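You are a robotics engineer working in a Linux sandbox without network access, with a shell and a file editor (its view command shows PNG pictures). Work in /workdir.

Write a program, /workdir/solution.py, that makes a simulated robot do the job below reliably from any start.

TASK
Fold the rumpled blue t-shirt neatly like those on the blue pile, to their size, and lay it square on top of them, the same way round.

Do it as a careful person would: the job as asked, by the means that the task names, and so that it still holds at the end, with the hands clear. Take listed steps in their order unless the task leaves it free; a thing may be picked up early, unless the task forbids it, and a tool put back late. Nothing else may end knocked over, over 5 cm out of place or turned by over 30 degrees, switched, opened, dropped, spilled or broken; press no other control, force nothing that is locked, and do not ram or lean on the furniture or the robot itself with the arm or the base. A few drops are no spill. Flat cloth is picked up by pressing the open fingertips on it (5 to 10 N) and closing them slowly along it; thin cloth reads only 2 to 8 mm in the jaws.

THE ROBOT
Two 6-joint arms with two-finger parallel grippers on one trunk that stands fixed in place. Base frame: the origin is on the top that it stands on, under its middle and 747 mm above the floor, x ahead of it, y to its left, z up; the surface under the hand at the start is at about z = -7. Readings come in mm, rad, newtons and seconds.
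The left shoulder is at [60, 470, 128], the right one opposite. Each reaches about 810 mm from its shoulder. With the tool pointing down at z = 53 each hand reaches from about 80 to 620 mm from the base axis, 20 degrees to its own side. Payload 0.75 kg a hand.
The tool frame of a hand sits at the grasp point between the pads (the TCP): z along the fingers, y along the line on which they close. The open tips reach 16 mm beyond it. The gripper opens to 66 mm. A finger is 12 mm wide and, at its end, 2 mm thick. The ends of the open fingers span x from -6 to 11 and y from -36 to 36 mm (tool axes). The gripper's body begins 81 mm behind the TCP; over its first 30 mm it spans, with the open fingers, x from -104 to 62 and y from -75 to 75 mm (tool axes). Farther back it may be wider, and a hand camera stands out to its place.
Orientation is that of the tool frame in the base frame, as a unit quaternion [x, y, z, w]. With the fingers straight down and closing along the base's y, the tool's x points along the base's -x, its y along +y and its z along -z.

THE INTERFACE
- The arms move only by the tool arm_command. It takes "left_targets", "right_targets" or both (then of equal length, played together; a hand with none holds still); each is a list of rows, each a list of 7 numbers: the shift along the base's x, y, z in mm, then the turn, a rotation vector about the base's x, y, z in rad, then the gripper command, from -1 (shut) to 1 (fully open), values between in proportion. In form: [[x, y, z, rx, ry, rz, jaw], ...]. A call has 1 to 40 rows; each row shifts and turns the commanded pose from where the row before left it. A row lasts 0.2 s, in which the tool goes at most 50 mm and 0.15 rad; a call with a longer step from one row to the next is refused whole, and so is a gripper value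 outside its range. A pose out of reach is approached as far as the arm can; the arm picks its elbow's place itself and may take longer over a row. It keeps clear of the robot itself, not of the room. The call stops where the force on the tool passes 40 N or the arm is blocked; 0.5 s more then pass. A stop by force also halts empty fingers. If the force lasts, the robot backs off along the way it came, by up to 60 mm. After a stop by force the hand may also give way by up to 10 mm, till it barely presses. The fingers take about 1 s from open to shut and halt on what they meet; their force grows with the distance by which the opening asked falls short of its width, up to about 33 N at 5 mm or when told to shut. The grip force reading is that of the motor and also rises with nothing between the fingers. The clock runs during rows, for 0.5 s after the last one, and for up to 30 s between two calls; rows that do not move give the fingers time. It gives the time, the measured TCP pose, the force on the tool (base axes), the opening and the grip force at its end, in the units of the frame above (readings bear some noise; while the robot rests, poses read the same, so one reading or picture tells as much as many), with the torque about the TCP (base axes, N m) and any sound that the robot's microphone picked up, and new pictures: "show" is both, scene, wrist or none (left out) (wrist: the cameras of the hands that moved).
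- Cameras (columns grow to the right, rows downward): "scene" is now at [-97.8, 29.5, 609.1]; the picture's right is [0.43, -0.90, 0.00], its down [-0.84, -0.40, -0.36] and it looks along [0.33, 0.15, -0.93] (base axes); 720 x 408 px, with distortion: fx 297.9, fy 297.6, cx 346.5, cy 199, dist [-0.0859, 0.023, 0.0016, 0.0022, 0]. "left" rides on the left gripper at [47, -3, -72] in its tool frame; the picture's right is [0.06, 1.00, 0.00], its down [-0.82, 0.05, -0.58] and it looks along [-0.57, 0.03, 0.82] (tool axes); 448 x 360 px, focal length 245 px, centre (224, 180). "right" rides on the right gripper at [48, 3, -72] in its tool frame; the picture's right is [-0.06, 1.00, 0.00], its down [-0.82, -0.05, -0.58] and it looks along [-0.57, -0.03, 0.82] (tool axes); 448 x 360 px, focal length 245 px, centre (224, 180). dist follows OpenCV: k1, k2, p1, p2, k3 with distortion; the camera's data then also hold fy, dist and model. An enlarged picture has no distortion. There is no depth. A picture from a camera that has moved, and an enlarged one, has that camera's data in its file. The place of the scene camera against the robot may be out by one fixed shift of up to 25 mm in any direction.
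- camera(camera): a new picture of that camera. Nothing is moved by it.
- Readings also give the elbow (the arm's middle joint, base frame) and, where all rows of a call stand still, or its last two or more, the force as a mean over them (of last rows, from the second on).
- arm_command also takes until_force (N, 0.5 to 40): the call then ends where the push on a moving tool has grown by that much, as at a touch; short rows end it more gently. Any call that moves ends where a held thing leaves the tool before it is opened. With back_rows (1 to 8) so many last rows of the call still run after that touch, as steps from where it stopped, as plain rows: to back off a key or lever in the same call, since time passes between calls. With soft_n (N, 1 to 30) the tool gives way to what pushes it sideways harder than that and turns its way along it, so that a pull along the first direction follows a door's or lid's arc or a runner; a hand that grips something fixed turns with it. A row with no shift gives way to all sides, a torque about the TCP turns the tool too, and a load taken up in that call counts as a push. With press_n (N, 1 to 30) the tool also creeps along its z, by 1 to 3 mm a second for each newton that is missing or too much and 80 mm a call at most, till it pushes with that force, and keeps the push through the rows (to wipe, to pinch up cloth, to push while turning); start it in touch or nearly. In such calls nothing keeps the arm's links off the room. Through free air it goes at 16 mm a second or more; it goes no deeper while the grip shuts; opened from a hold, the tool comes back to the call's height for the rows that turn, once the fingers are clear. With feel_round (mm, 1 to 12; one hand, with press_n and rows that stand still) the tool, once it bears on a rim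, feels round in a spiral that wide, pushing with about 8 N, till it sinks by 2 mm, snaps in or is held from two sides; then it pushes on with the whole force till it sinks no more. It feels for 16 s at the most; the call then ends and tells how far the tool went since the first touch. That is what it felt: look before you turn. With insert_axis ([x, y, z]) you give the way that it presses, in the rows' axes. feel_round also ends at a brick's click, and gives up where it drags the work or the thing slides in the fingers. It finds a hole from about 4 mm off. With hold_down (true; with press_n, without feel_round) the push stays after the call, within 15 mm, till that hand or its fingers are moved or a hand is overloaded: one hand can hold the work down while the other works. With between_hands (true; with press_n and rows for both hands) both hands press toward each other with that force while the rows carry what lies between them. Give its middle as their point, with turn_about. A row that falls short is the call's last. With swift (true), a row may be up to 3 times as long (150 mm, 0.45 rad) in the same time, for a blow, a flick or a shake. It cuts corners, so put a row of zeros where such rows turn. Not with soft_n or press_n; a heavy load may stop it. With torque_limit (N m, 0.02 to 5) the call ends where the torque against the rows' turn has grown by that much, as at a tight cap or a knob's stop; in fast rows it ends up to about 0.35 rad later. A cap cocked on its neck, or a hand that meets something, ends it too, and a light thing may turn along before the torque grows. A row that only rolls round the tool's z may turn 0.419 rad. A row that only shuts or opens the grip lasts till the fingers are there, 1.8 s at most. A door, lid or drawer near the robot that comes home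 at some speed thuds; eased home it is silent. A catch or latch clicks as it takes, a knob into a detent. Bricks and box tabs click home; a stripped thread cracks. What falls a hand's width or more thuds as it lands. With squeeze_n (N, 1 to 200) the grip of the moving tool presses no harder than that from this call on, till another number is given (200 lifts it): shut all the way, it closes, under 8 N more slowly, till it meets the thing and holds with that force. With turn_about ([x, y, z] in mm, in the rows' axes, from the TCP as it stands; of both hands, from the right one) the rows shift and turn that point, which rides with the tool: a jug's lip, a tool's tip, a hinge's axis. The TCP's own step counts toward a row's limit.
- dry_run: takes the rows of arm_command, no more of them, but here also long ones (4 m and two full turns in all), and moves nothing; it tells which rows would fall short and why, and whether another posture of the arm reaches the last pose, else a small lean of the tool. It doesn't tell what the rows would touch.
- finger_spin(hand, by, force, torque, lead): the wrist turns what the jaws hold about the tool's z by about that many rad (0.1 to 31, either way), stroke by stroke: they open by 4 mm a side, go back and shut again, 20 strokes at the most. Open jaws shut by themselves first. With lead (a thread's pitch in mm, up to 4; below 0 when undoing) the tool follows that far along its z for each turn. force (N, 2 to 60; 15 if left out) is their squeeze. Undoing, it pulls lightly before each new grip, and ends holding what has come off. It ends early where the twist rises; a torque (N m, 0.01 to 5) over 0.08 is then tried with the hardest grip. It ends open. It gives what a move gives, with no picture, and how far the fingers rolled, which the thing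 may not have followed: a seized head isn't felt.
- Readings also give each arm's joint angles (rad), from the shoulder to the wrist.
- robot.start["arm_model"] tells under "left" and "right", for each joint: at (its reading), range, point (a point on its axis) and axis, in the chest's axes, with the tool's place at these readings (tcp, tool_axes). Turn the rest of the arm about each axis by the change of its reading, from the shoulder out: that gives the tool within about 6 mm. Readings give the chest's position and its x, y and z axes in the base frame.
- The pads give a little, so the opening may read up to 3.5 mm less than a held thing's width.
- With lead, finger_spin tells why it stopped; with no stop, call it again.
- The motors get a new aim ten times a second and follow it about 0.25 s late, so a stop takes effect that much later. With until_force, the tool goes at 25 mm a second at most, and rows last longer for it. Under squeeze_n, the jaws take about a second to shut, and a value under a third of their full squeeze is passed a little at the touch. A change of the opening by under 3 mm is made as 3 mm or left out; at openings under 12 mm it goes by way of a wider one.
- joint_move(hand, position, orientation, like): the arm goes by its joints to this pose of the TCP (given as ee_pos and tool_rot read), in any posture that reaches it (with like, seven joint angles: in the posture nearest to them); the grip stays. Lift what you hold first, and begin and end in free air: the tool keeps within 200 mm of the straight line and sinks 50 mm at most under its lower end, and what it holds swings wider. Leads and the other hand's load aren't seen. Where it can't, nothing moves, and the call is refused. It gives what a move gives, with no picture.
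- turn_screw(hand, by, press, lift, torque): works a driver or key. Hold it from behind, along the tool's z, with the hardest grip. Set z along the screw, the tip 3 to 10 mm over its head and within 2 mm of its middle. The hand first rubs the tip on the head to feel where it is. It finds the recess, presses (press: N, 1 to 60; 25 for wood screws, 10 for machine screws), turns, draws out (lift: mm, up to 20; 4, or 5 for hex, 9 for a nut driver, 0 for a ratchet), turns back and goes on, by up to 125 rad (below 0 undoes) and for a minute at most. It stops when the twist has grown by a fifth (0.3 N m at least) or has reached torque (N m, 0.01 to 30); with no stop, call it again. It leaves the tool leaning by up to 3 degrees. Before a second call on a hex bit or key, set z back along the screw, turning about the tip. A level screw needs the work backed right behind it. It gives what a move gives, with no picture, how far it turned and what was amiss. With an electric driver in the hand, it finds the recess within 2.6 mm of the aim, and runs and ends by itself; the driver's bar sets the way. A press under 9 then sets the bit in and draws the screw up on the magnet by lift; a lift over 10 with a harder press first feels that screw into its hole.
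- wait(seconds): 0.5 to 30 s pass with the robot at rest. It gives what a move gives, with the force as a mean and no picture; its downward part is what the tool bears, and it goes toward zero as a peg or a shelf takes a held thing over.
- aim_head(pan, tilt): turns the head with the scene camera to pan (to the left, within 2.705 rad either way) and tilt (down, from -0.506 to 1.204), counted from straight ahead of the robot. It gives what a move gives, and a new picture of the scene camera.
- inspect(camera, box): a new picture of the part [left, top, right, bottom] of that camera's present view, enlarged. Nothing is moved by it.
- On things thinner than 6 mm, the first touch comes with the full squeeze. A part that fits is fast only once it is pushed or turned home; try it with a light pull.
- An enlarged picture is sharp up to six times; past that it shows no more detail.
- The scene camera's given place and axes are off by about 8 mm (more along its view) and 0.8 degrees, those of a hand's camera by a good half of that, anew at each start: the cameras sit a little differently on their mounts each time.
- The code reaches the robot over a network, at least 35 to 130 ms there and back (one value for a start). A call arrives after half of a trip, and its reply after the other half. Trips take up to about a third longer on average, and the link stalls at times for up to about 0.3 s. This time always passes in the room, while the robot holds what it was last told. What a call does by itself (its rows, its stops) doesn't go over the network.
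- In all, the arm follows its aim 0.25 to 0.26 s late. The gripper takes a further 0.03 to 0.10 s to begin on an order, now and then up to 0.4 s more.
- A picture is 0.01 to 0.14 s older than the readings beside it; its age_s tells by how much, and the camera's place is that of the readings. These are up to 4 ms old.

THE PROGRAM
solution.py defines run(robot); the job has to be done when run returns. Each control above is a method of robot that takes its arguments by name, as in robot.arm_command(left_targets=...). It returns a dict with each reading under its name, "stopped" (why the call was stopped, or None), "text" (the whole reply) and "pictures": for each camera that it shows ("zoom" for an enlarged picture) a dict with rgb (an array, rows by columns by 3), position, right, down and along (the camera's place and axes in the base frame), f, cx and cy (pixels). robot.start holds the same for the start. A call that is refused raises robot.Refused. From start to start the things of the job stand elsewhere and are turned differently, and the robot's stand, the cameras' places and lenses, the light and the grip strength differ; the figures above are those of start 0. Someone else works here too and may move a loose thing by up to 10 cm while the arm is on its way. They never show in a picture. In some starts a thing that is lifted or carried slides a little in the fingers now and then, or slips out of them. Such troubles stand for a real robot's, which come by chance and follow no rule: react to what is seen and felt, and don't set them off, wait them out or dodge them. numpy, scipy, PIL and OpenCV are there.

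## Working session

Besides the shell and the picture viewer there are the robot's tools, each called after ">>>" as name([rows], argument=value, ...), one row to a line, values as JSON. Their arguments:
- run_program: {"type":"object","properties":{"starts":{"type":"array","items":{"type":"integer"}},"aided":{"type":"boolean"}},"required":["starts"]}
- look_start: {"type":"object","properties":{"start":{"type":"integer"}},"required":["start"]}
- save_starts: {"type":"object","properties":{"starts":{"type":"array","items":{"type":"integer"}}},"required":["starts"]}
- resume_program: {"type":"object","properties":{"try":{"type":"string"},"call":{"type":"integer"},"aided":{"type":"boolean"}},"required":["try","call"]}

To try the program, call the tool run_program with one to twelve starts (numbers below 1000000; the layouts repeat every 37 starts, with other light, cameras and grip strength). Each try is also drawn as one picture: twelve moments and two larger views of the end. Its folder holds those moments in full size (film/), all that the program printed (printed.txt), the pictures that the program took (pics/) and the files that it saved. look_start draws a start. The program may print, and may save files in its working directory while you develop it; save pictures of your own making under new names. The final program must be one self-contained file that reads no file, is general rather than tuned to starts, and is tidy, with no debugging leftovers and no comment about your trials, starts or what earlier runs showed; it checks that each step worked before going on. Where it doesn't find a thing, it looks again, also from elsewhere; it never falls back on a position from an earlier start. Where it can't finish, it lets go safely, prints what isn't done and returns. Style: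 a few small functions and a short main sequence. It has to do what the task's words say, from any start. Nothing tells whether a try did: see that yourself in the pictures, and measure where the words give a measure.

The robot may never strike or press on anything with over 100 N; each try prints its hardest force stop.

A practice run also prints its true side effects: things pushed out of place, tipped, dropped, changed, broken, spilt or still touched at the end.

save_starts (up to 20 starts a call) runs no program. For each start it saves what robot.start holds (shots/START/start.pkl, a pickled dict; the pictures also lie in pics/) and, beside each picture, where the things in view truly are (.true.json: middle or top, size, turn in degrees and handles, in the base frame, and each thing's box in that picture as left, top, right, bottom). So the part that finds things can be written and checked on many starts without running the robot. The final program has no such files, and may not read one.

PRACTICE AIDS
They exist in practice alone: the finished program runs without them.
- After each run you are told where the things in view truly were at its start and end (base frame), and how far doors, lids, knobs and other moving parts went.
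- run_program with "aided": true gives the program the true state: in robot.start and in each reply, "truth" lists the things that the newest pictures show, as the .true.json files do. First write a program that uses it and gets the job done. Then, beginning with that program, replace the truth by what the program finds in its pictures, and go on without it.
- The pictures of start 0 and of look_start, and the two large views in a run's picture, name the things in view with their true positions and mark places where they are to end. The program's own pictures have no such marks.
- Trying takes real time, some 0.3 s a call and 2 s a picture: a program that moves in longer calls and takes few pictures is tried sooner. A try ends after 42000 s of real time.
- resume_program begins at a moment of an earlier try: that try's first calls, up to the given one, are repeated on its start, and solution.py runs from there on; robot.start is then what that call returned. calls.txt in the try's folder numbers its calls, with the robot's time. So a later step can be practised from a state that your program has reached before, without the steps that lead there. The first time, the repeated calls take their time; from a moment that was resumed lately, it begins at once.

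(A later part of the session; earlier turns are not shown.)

```bash
cd /workdir && ls && ls dev && wc -l src/*.py
```

```text
dev
pics
runs
shots
solution.py
src
start0
tmp
brief.py
cal.py
crop.py
e10.py
e11.py
e12.py
e13.py
e14.py
e2.py
e3.py
e4.py
e5.py
e6.py
e7.py
e8.py
e9.py
embl.py
end.py
fake.py
fit.py
flare.py
hang.py
j1.py
j2.py
j3.py
j4.py
j5.py
j6.py
j7.py
j8.py
layouts.json
layouts.pkl
layouts.py
letter.py
lg.sh
lib0.py
lib1.py
mk.py
nips.py
off.py
packs.py
pairs.py
pat.py
peeks.py
place.py
res.py
seq.py
show.py
sight.py
st.sh
strips.py
sub.py
sum.sh
tipclass.py
tops.py
tv.py
util.py
v10
v11
v12
v13
v5
v6
w.py
wrap.py
wv.py
zoom.py
  205 src/a_vision.py
  295 src/b_rig.py
   92 src/c_survey.py
   47 src/c_z_pattern.py
  200 src/d_unfold.py
  240 src/e_fold.py
   24 src/z_main.py
 1103 total
```

```bash
cd /workdir && cat src/a_vision.py src/b_rig.py
```

```text
"""Fold the rumpled t-shirt like those on the pile and lay it on top of them.

Lengths are in mm and angles in degrees. All planning is done in a work frame: the base frame,
mirrored where needed so that the pile is on the left.
"""
import cv2
import numpy as np
from scipy import ndimage
from scipy.optimize import least_squares
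from scipy.spatial import cKDTree
from scipy.spatial.transform import Rotation

# The robot.
L, R = HANDS = ("left", "right")
OUT = {L: 1, R: -1}
SHOULDER = {L: np.array([60.0, 470, 128]), R: np.array([60.0, -470, 128])}
PLATE = (170, 364)  # front and inner edge of the black plates under the arms
TIP = np.array([2.5, 0, 16])  # fingertips in the tool frame
DOWN = Rotation.from_quat([0, 1, 0, 0])

# Top views are maps of the table with this cell size and extent.
CELL, ORIGIN, CELLS = 2.0, np.array([-200.0, -600.0]), (440, 600)
GRID = ORIGIN + CELL * np.stack(np.indices(CELLS), -1)


class Setback(Exception):
    """A step did not work."""


class Lost(Setback):
    """No part of the shirt is in sight and within reach."""


# ---------------------------------------------------------------- geometry

def unit(deg):
    return np.array([np.cos(np.radians(deg)), np.sin(np.radians(deg))])


def angle(v):
    return float(np.degrees(np.arctan2(v[1], v[0])))


def wrap(deg, period=360):
    return (deg + period / 2) % period - period / 2


def length(v):
    return np.linalg.norm(v, axis=-1)


def turned(points, deg):
    return np.asarray(points) @ np.array([unit(deg), unit(deg + 90)])


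def project(cam, points):
    """Pixels at which a camera sees the points."""
    d = np.asarray(points, float) - cam["position"]
    depth = np.maximum(d @ cam["along"], 1e-3)
    x, y = d @ cam["right"] / depth, d @ cam["down"] / depth
    k1, k2, p1, p2, k3 = cam["dist"]
    r2 = np.minimum(x * x + y * y, 4)
    k = 1 + k1 * r2 + k2 * r2 ** 2 + k3 * r2 ** 3
    x, y = x * k + 2 * p1 * x * y + p2 * (r2 + 2 * x * x), y * k + p1 * (r2 + 2 * y * y) + 2 * p2 * x * y
    return np.stack([cam["cx"] + cam["f"] * x, cam["cy"] + cam["fy"] * y], -1)


def on_plane(cam, pixels, z):
    """Points at height z that a camera sees at the pixels."""
    matrix = np.array([[cam["f"], 0, cam["cx"]], [0, cam["fy"], cam["cy"]], [0, 0, 1]])
    x, y = cv2.undistortPoints(pixels.reshape(-1, 1, 2), matrix, cam["dist"]).reshape(-1, 2).T
    rays = cam["along"] + np.outer(x, cam["right"]) + np.outer(y, cam["down"])
    return (cam["position"] + rays * (z - cam["position"][2]) / rays[:, 2:])[:, :2]


def sample(cam, points):
    """Colours that a camera sees at a 2-d array of points; NaN outside its picture."""
    uv = project(cam, points).astype(np.float32)
    return cv2.remap(cam["rgb"].astype(np.float32), uv[..., 0], uv[..., 1], cv2.INTER_LINEAR,
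                     borderValue=(np.nan,) * 3)


def at_height(points, z):
    points = np.asarray(points, float)
    return np.concatenate([points, np.full(points.shape[:-1] + (1,), z)], -1)


def remounted(cam, error):
    """The camera with a shift of its place and a turn about its own axes applied."""
    axes = Rotation.from_rotvec(error[3:]).as_matrix() @ [cam["right"], cam["down"], cam["along"]]
    return dict(cam, position=cam["position"] + error[:3], right=axes[0], down=axes[1], along=axes[2])


def mounting_error(cam):
    """Shift and turn of the scene camera that put the edges of the arms' plates in their places."""
    front = [([PLATE[0], s * y], [1, 0]) for s in (1, -1) for y in range(PLATE[1] + 8, PLATE[1] + 205, 6)]
    inner = [([x, s * PLATE[1]], [0, -s]) for s in (1, -1) for x in range(-126, PLATE[0] - 7, 6)]
    points, normals = np.array(front + inner, float).transpose(1, 0, 2)
    error, scale = np.zeros(6), np.array([15, 15, 15, 0.01, 0.01, 0.01])
    for reach in (45, 12, 8):
        guess = remounted(cam, error)
        probes = at_height(points[:, None] + normals[:, None] * np.arange(-reach, reach, 0.5)[:, None], 0)
        warmth = sample(guess, probes) @ [1, 0, -0.5]
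        rise = ndimage.gaussian_filter1d(np.nan_to_num(warmth), 2, axis=1, order=1)
        good = np.isfinite(warmth).all(1)
        good &= rise.max(1) > 0.3 * np.percentile(rise.max(1)[good], 70)
        pixels = project(guess, probes[np.arange(len(points)), rise.argmax(1)])[good]

        def misfit(e):
            off = (on_plane(remounted(cam, e), pixels, 0) - points[good]) * normals[good]
            return np.r_[off.sum(1), 1.5 * e / scale]
        error = least_squares(misfit, error, loss="soft_l1" if reach > 20 else "cauchy",
                              f_scale=1.5, x_scale=scale).x
    return error


# ---------------------------------------------------------------- pictures

def blueness(rgb):
    red, green, blue = np.moveaxis(cv2.GaussianBlur(np.nan_to_num(rgb), (0, 0), 0.7) + 6, -1, 0)
    return np.log((green + blue) / (2 * red))


def blobs(mask, least):
    """Connected parts of a mask of at least so many mm2, holes filled, the largest first."""
    labels, count = ndimage.label(ndimage.binary_opening(ndimage.binary_fill_holes(mask)))
    sizes = np.bincount(labels.ravel())[1:] * CELL ** 2
    return [labels == i + 1 for i in np.argsort(-sizes) if sizes[i] >= least]


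def area(mask):
    return mask.sum() * CELL ** 2


def outline(mask):
    """Points along the edge of a blob in a top view."""
    contour = max(cv2.findContours(mask.astype(np.uint8), cv2.RETR_EXTERNAL, cv2.CHAIN_APPROX_NONE)[0], key=len)
    return ORIGIN + CELL * contour[:, 0, ::-1]


def emblem(rgb, cloth):
    """Mask of the yellow print on the cloth."""
    red, green, blue = np.moveaxis(np.nan_to_num(rgb), -1, 0)
    cloth = ndimage.binary_fill_holes(ndimage.binary_closing(cloth, iterations=2))
    return ndimage.binary_opening(cloth & (red > 1.5 * blue + 10) & (green > 1.3 * blue + 10))


def printed_blob(rgb, least_blue):
    """Masks of the piece of cloth that shows the most of the yellow print, and of that print."""
    found = blobs(blueness(rgb) > least_blue, 15000) or [np.zeros(CELLS, bool)]
    return max(((cloth, emblem(rgb, cloth)) for cloth in found), key=lambda pair: pair[1].sum())


def printed(rgb, cloth):
    """Mask of the whole print on the cloth, with the white lettering."""
    inner, blue, red = ndimage.binary_erosion(cloth, iterations=3), blueness(rgb), rgb[..., 0]
    return inner & (blue < 0.5 * np.median(blue[inner])) & (red > 1.5 * np.median(red[inner]))


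def lettering(rgb, least_blue):
    """Votes for the white lettering: 1 on it, -1 on cloth and table, 0 on the dark grippers."""
    blue, rgb = blueness(rgb), np.nan_to_num(rgb)
    cloth = blue > least_blue
    bright = rgb > np.percentile(rgb[cloth][:, 2], 70)
    return np.float32(np.select([cloth, blue > -0.2], [-1, bright[..., 2]], -1 * bright[..., 0]))


def best_fit(votes, points, turns):
    """The mean vote, the place and the turn at which a figure of points fits a top view best."""
    found, size = [], int(length(points).max() / CELL) + 1
    for turn in turns:
        stencil = np.zeros((2 * size + 1, 2 * size + 1), np.float32)
        np.add.at(stencil, tuple(np.round(turned(points, turn) / CELL + size).astype(int).T), 1 / len(points))
        score = cv2.filter2D(votes, -1, stencil, borderType=cv2.BORDER_CONSTANT)
        found.append((score.max(), *GRID.reshape(-1, 2)[score.argmax()], turn))
    return max(found)


def far_edge(rgb):
    """The table's far edge as (x at y = 0, dx/dy): the nearest line that is no longer table-coloured."""
    logs = np.log(cv2.GaussianBlur(rgb, (0, 0), 1.5) + 8)
    cloth = ndimage.binary_dilation(ndimage.binary_fill_holes(blueness(rgb) > 0.3), iterations=8)
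    known = np.isfinite(logs[..., 0]) & ~cloth
    known &= (np.abs(GRID[..., 1]) < 420) & (GRID[..., 0] > 190)
    change = logs - np.median(logs[known & (GRID[..., 0] < 250)], axis=0)
    other = (change[..., 0] < -0.55) | (np.abs(change[..., 0] - change[..., 2]) > 0.3) | (change[..., 1] < -0.55)
    x, y = GRID[known].T
    found = []
    for slope in np.arange(-0.2, 0.2, 0.01):
        rows = ((x - slope * y) / 4).astype(int)
        share = np.bincount(rows, other[known]) / (np.bincount(rows) + 20)
        first = np.argmax(share > 0.2) if share.max() > 0.2 else len(share) - 3
        found.append((first + share[first + 1] - share[first - 2], 4.0 * first, slope))
    return max(found)[1:]


def corners(mask, radius=45):
    """Tips of a blob as (point, outward direction), the sharpest first."""
    edge, inside = outline(mask), GRID[mask]
    near = cKDTree(inside).query_ball_point(edge, radius)
    found = []
    for i in np.argsort([len(n) for n in near]):
        if len(near[i]) * CELL ** 2 < 0.42 * np.pi * radius ** 2 and all(length(edge[i] - p) > radius for p, _ in found):
            found.append((edge[i], angle(edge[i] - inside[near[i]].mean(0))))
    return found


# ---------------------------------------------------------------- the robot

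# Balls (x, y, z from the fingertips in tool axes; radius) that enclose the body of a gripper.
BODY = np.array([[-87, 0, -126, 35], [0, 45, -116, 32], [0, -45, -116, 32], [45, 0, -96, 22],
                 [0, 28, -62, 19], [0, -28, -62, 19], [0, 0, -166, 40], [0, 0, -216, 40]], float)
POLE = np.array([-0.27, 0, 0.96])  # the head's pole leans back from the origin

# Kinds of pinch: the least gap that the cloth has to leave, and the opening, lean and added depth of each try.
INSIDE = 0.15, ((40, 0, 0), (48, 7, 0), (56, -7, 0), (66, 0, 0))
EDGE = 0.15, ((40, 3, 0), (48, 16, 0), (48, 2, 26), (56, 9, 34))
ALL_LAYERS = 4.8, ((66, 7, 0), (66, 7, 15), (66, 7, 26))


def bearing(hand, point):
    """The direction of a point from the hand's shoulder."""
    return angle(point[:2] - SHOULDER[hand][:2])


def off_column(points, top):
    return length(np.maximum(points - top, [-np.inf, -np.inf, 0]))


def off_pole(points):
    """Distance from the head's pole and from the turret at its foot."""
    return np.minimum(length(points - (points @ POLE)[..., None] * POLE) - 48, off_column(points, [0, 0, 60]) - 58)


def off_plates(point):
    """Distance of a place on the table from the plates, which the arms keep their fingers away from."""
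    return length(np.maximum([point[0] - PLATE[0], PLATE[1] - abs(point[1])], 0))


def arm_faults(hand, tip, heading, turns, longest):
    """By how much an arm would pass each of its limits, for several orientations of its hand."""
    across, along = turns.apply([0, 1, 0]), turns.apply([0, 0, 1])
    wrist = tip - SHOULDER[hand] + BODY[-1, 2] * along
    reach, out, ahead = length(wrist), length(wrist[:, :2]), bearing(hand, tip)
    slope = np.arctan2(out, wrist[:, 2]) + np.arccos(np.clip(reach / 600 - 6 / reach, -1, 1))
    forearm = np.c_[wrist[:, :2] * (np.sin(slope) / out)[:, None], np.cos(slope)]
    bend, hinge = np.arccos(np.clip((forearm * along).sum(1), -1, 1)), np.cross(forearm, along)
    twist = np.degrees(np.arctan2((np.cross(hinge, across) * along).sum(1), (hinge * across).sum(1)))
    twist = wrap(ahead - heading) + wrap(twist - ahead + heading)
    clearance = off_pole((SHOULDER[hand] + wrist)[:, None] - forearm[:, None] * np.c_[0:180:30]).min(1)
    return [reach - longest, 100 - wrist[:, :2] @ unit(ahead), 200 * (bend - 2.1), 400 * (0.3 - bend),
            400 * (along[:, 2] - forearm[:, 2] + 0.34 - 0.8 * bend), np.abs(twist) - 170, 38 - clearance]


class Rig:
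    """The robot and what it knows of the room, in the work frame."""

    def __init__(self, robot):
        self.robot, self.now = robot, dict(robot.start)
        self.mirror = np.ones(3)
        self.opening, self.pitch = {L: 40, R: 40}, {L: 0, R: 0}
        self.leeway = 0  # how far a hand that pulls may be from where it is told to be
        self.error = np.zeros(6)
        self.blue = 0.33
        self.table, self.edge, self.pile = -4.0, (1000.0, 0.0), None
        self.pan, self.scene = None, None

    def name(self, hand):
        return hand if self.mirror[1] > 0 else HANDS[hand == L]

    def read(self, hand, what):
        return np.array(self.now[f"{self.name(hand)}_{what}"], float)

    def rot(self, hand):
        return Rotation.from_quat(self.read(hand, "tool_rot") * np.r_[self.mirror * self.mirror[1], 1])

    def tip(self, hand):
        return self.read(hand, "ee_pos") * self.mirror + self.rot(hand).apply(TIP)

    def heading(self, hand):
        return wrap(angle(self.rot(hand).apply([0, 1, 0])) - 90)

    def span(self):
        return length(self.tip(L) - self.tip(R))

    def holds(self, hand):
        return 0.15 < self.read(hand, "finger_gap") < 25

    def room(self, point):
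        """Distance of a point from the table's far edge."""
        point = np.asarray(point)
        return self.edge[0] + self.edge[1] * point[..., 1] - point[..., 0]

    def away(self):
        """The direction for laying out: square to the far edge where that is near."""
        return -angle([1, self.edge[1]]) * np.clip((560 - self.edge[0]) / 80, 0, 1)

    # -- looking

    def camera(self, picture):
        cam = {k: np.asarray(picture[k], float) for k in ("position", "right", "down", "along", "f", "cx", "cy")}
        dist = picture.get("dist")
        cam.update(rgb=picture["rgb"], fy=picture.get("fy", cam["f"]),
                   dist=np.zeros(5) if dist is None else np.array(dist, float))
        cam = remounted(cam, self.error)
        return dict(cam, **{k: cam[k] * self.mirror for k in ("position", "right", "down", "along")})

    def aim(self, pan):
        self.now.update(self.robot.aim_head(pan=pan, tilt=1.15))
        self.pan, self.scene = pan, self.now["pictures"]["scene"]
        return self.camera(self.scene)

    def look(self, points):
        """An enlarged picture of the scene camera that takes in the points."""
        if self.pan:
            self.aim(0.0)
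        pixels = project(self.camera(self.scene), points).reshape(-1, 2)
        size = self.scene["rgb"].shape[1::-1]
        box = [*np.maximum(pixels.min(0), 0), *np.minimum(pixels.max(0), size)]
        return self.camera(self.robot.inspect(camera="scene", box=[int(v) for v in box])["pictures"]["zoom"])

    def search(self, first):
        """Pictures to search in turn: the given one, then new ones with the head turned to either side."""
        yield first
        yield from map(self.aim, (0.5, -0.5))

    # -- planning

    def options(self, hand, tip, heading, roll=0, pitch=0, strict=False):
        """Orientations of a hand, their costs and the places of the gripper's balls, the best first.

        The hand closes across its heading, pitches along it and rolls about it (fingers to its left).
        """
        pitches, rolls = (a.ravel() for a in np.meshgrid(np.r_[-72:91:3], roll if strict else np.r_[-70:71:5]))
        turns = Rotation.from_euler("ZXY", np.c_[np.full(len(rolls), heading), rolls, -pitches], degrees=True) * DOWN
        tip = np.asarray(tip, float)
        balls = tip + np.einsum("nij,kj->nki", turns.as_matrix(), BODY[:, :3])
        gaps = [balls[..., 2] - 5, off_pole(balls) - self.leeway, off_column(balls, SHOULDER[hand]) - 100]
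        if self.edge[0] > 540:
            gaps.append(self.room(balls) - 10)
        if self.pile is not None:
            gaps.append(np.hypot(self.pile.distance(balls[..., :2]), np.maximum(balls[..., 2] - self.pile.top, 0)) - 8)
        faults = [(BODY[:, 3] - gap).max(1) for gap in gaps] + arm_faults(hand, tip, heading, turns, 585 - 0.07 * tip[2])
        fault = np.max(faults, axis=0).clip(max(26 - off_pole(tip), 0))
        costs = ((pitches - pitch - self.pitch[hand]) ** 2 + 3 * (rolls - roll) ** 2) / 40 + 30 * fault
        best = np.argsort(costs)[:150]
        return turns[best], costs[best], balls[best]

    def poses(self, stage):
        """The poses for a stage, which gives a place and a heading for each hand, with the hands apart."""
        turns, costs, balls = zip(*[self.options(h, *goal) for h, goal in stage.items()])
        best = [0] * len(stage)
        if len(stage) == 2 and length(balls[0][0, 0] - balls[1][0, 0]) < 400:
            gaps = length(balls[0][:, None, :, None] - balls[1][None, :, None]) - BODY[:, 3] - BODY[:, 3:]
            total = costs[0][:, None] + costs[1] + 30 * np.maximum(20 - gaps.min((2, 3)), 0)
            best = np.unravel_index(total.argmin(), total.shape)
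        return {h: (np.asarray(stage[h][0], float), t[int(i)]) for h, t, i in zip(stage, turns, best)}

    def stance(self, hand, point, headings):
        """The heading nearest to one of the given ones in which a hand can pinch at a point."""
        found = []
        for off in range(-90, 90, 10):
            for heading in np.add(headings, off):
                twist = abs(wrap(heading - bearing(hand, point)))
                cost = self.options(hand, [*point, self.table], heading, strict=True)[1][0]
                found.append((0.4 * cost + abs(off) + 0.1 * twist + 5 * max(twist - 140, 0), wrap(heading)))
        cost, heading = min(found)
        if cost > 250 or off_plates(point) < 22:
            raise Setback("a place to be pinched is out of reach")
        return heading

    # -- moving

    def play(self, rows, **options):
        jaws = {h: float(np.clip(self.opening[h] / 33 - 1, -1, 1)) for h in rows}
        flip = np.r_[self.mirror, self.mirror * self.mirror[1]]
        targets = {f"{self.name(h)}_targets": [[*map(float, flip * r), jaws[h]] for r in rows[h]] for h in rows}
        self.now.update(self.robot.arm_command(**targets, **options))

    def follow(self, poses, step=45, again=True):
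        """Take the fingertips along straight lines through the poses, leaving out one that is beyond reach."""
        state = {h: (self.tip(h), self.rot(h)) for h in poses[0]}
        held = [h for h in state if self.opening[h] == 0 and self.holds(h)]
        rows = {h: [] for h in state}
        for pose in poses:
            legs = {h: (p - state[h][0], (r * state[h][1].inv()).as_rotvec()) for h, (p, r) in pose.items()}
            count = int(max(max(length(v) / step, length(w) / 0.14) for v, w in legs.values())) + 1
            for h, (shift, turn) in legs.items():
                for _ in range(count):
                    p, r = state[h]
                    state[h] = p + shift / count, Rotation.from_rotvec(turn / count) * r
                    rows[h].append([*(shift / count + r.apply(TIP) - state[h][1].apply(TIP)), *(turn / count)])
        for i in range(0, len(rows[h]), 40):
            self.play({h: r[i:i + 40] for h, r in rows.items()})
            if not all(self.holds(h) for h in held) or held and "left the tool" in str(self.now["stopped"]):
                raise Setback("the shirt slipped out of the fingers")
            if self.now["stopped"]:
                break
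        off = [max(length(self.tip(h) - pose[h][0]) for h in pose) for pose in poses]
        if off[-1] > 50:
            if not again:
                raise Setback("an arm did not get to its place")
            self.follow(poses[min(np.argmin(off) + 1, len(poses) - 1):], step, len(poses) > 1 and not self.now["stopped"])

    def move(self, *stages, **options):
        """Go through the stages, planning the hands' poses along the longer legs as well."""
        def unwound(hand, place, heading, *_):
            return np.array([*place, bearing(hand, place) + wrap(heading - bearing(hand, place))])
        last, way = {h: unwound(h, self.tip(h), self.heading(h)) for h in stages[0]}, []
        for stage in stages:
            goals = {h: unwound(h, *goal) for h, goal in stage.items()}
            count = int(max(length((goals[h] - last[h]) / [170, 170, 170, 150]) for h in goals)) + 1
            for part in np.arange(1, count) / count:
                between = {h: last[h] + part * (goals[h] - last[h]) for h in goals}
                way.append({h: (v[:3], v[3], *stage[h][2:4]) for h, v in between.items()})
            way.append(stage)
            last = goals
        self.follow([self.poses(stage) for stage in way], **options)

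    def settle(self, stage):
        """Go to a stage, and make up for what the soft joints fall short by."""
        poses = self.poses(stage)
        for _ in range(3):
            self.follow([poses], 15)
            if all(length((self.tip(h) - place)[:2]) < 6 for h, (place, _) in poses.items()):
                break

    def shift(self, shifts, **options):
        self.follow([{h: (self.tip(h) + v, self.rot(h)) for h, v in shifts.items()}], **options)

    def grip(self, hands, opening, rows=1, **options):
        self.opening.update(dict.fromkeys(hands, opening))
        self.play({h: np.zeros((rows, 6)) for h in hands}, **options)

    def press(self, places, opening, force, level):
        """Set the fingertips down at a point, with a heading and a roll for each hand; gives the height they reach."""
        def above(z):
            return {h: ([*point, level + z], heading, roll, 0, True) for h, (point, heading, roll) in places.items()}
        self.opening.update(dict.fromkeys(places, opening))
        if any(length(self.tip(h) - goal[0]) > 60 for h, goal in above(45).items()):
            self.move(above(110), above(45))
        self.settle(above(10))
        return self.touch(places, opening, force)

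    def touch(self, hands, opening, force):
        """Sink till the fingertips press on something."""
        still = 0
        for _ in range(12):
            before = np.array([self.tip(h)[2] for h in hands])
            self.grip(hands, opening, 5, press_n=force, insert_axis=[0, 0, -1])
            heights = np.array([self.tip(h)[2] for h in hands])
            still = still + 1 if max(before - heights) < 3 else 0
            if still > 1 or all(self.read(h, "force")[2] > force + (0 if still else 6) for h in hands):
                return heights.min()
        raise Setback("the fingers found no surface")

    def pinch(self, places, kind, level=None):
        """Pinch up the cloth at a point, with a heading and an inward direction for each hand.

        The fingers lean inward, so that both of them touch at an edge. Near its shoulder an arm is asked for
        less force, as the joints' friction adds more there. Gives the points and headings that held.
        """
        (least, tries), grips, empty = kind, {}, places
        for opening, lean, deeper in tries:
            grips.update({h: (p + deeper * unit(inward), heading) for h, (p, heading, inward) in empty.items()})
            leaning = {h: (*grips[h], lean * unit(inward - heading)[1]) for h, (_, heading, inward) in empty.items()}
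            force = np.interp(np.mean([length(grips[h][0] - SHOULDER[h][:2]) for h in empty]), [220, 300], [4, 8])
            height = self.press(leaning, opening, float(force), self.table if level is None else level)
            self.grip(empty, 0)
            empty = {h: places[h] for h in places if not least < self.read(h, "finger_gap") < 25}
            if not empty:
                self.table += np.clip(height - 1 - self.table, -8, 4) / 2 * (level is None)
                self.shift(dict.fromkeys(places, [0, 0, 35]))
                return grips
            self.opening.update(dict.fromkeys(empty, 14))
            self.shift(dict.fromkeys(empty, [0, 0, 75]))
        raise Setback("the fingers did not catch the cloth")

    def release(self, hands, brush=None, opening=26):
        """Let go and back off along the fingers, after brushing the pinched cloth over by a shift for each hand."""
        self.grip(hands, opening)
        if brush:
            self.shift(brush, step=15)
        self.move({h: (self.tip(h) + [0, 0, 50] - self.rot(h).apply([0, 0, 45]), self.heading(h)) for h in hands}, step=30)
        self.pitch, self.leeway = {L: 0, R: 0}, 0

    def park(self, hands=HANDS):
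        """Move up and out of the camera's way."""
        self.move({h: (np.maximum(self.tip(h), [-np.inf, -np.inf, 150]), self.heading(h)) for h in hands},
                  {h: ([300, 480 * OUT[h], 240], -45 * OUT[h]) for h in hands})

    def clear(self):
        """Set down what is held, over the table and away from the pile, and take the hands out of the way."""
        held = [h for h in HANDS if self.opening[h] == 0 and self.holds(h)]
        if any(self.tip(h)[2] > 110 for h in held):
            for z in (300, 50):
                self.move({h: ([min(self.edge[0] - 140, 220), 60 * OUT[h] - 70, z], self.heading(h)) for h in held})
        if held or min(self.tip(h)[1] * OUT[h] for h in HANDS) < 450:
            self.release(HANDS, opening=40)
            self.park()
```

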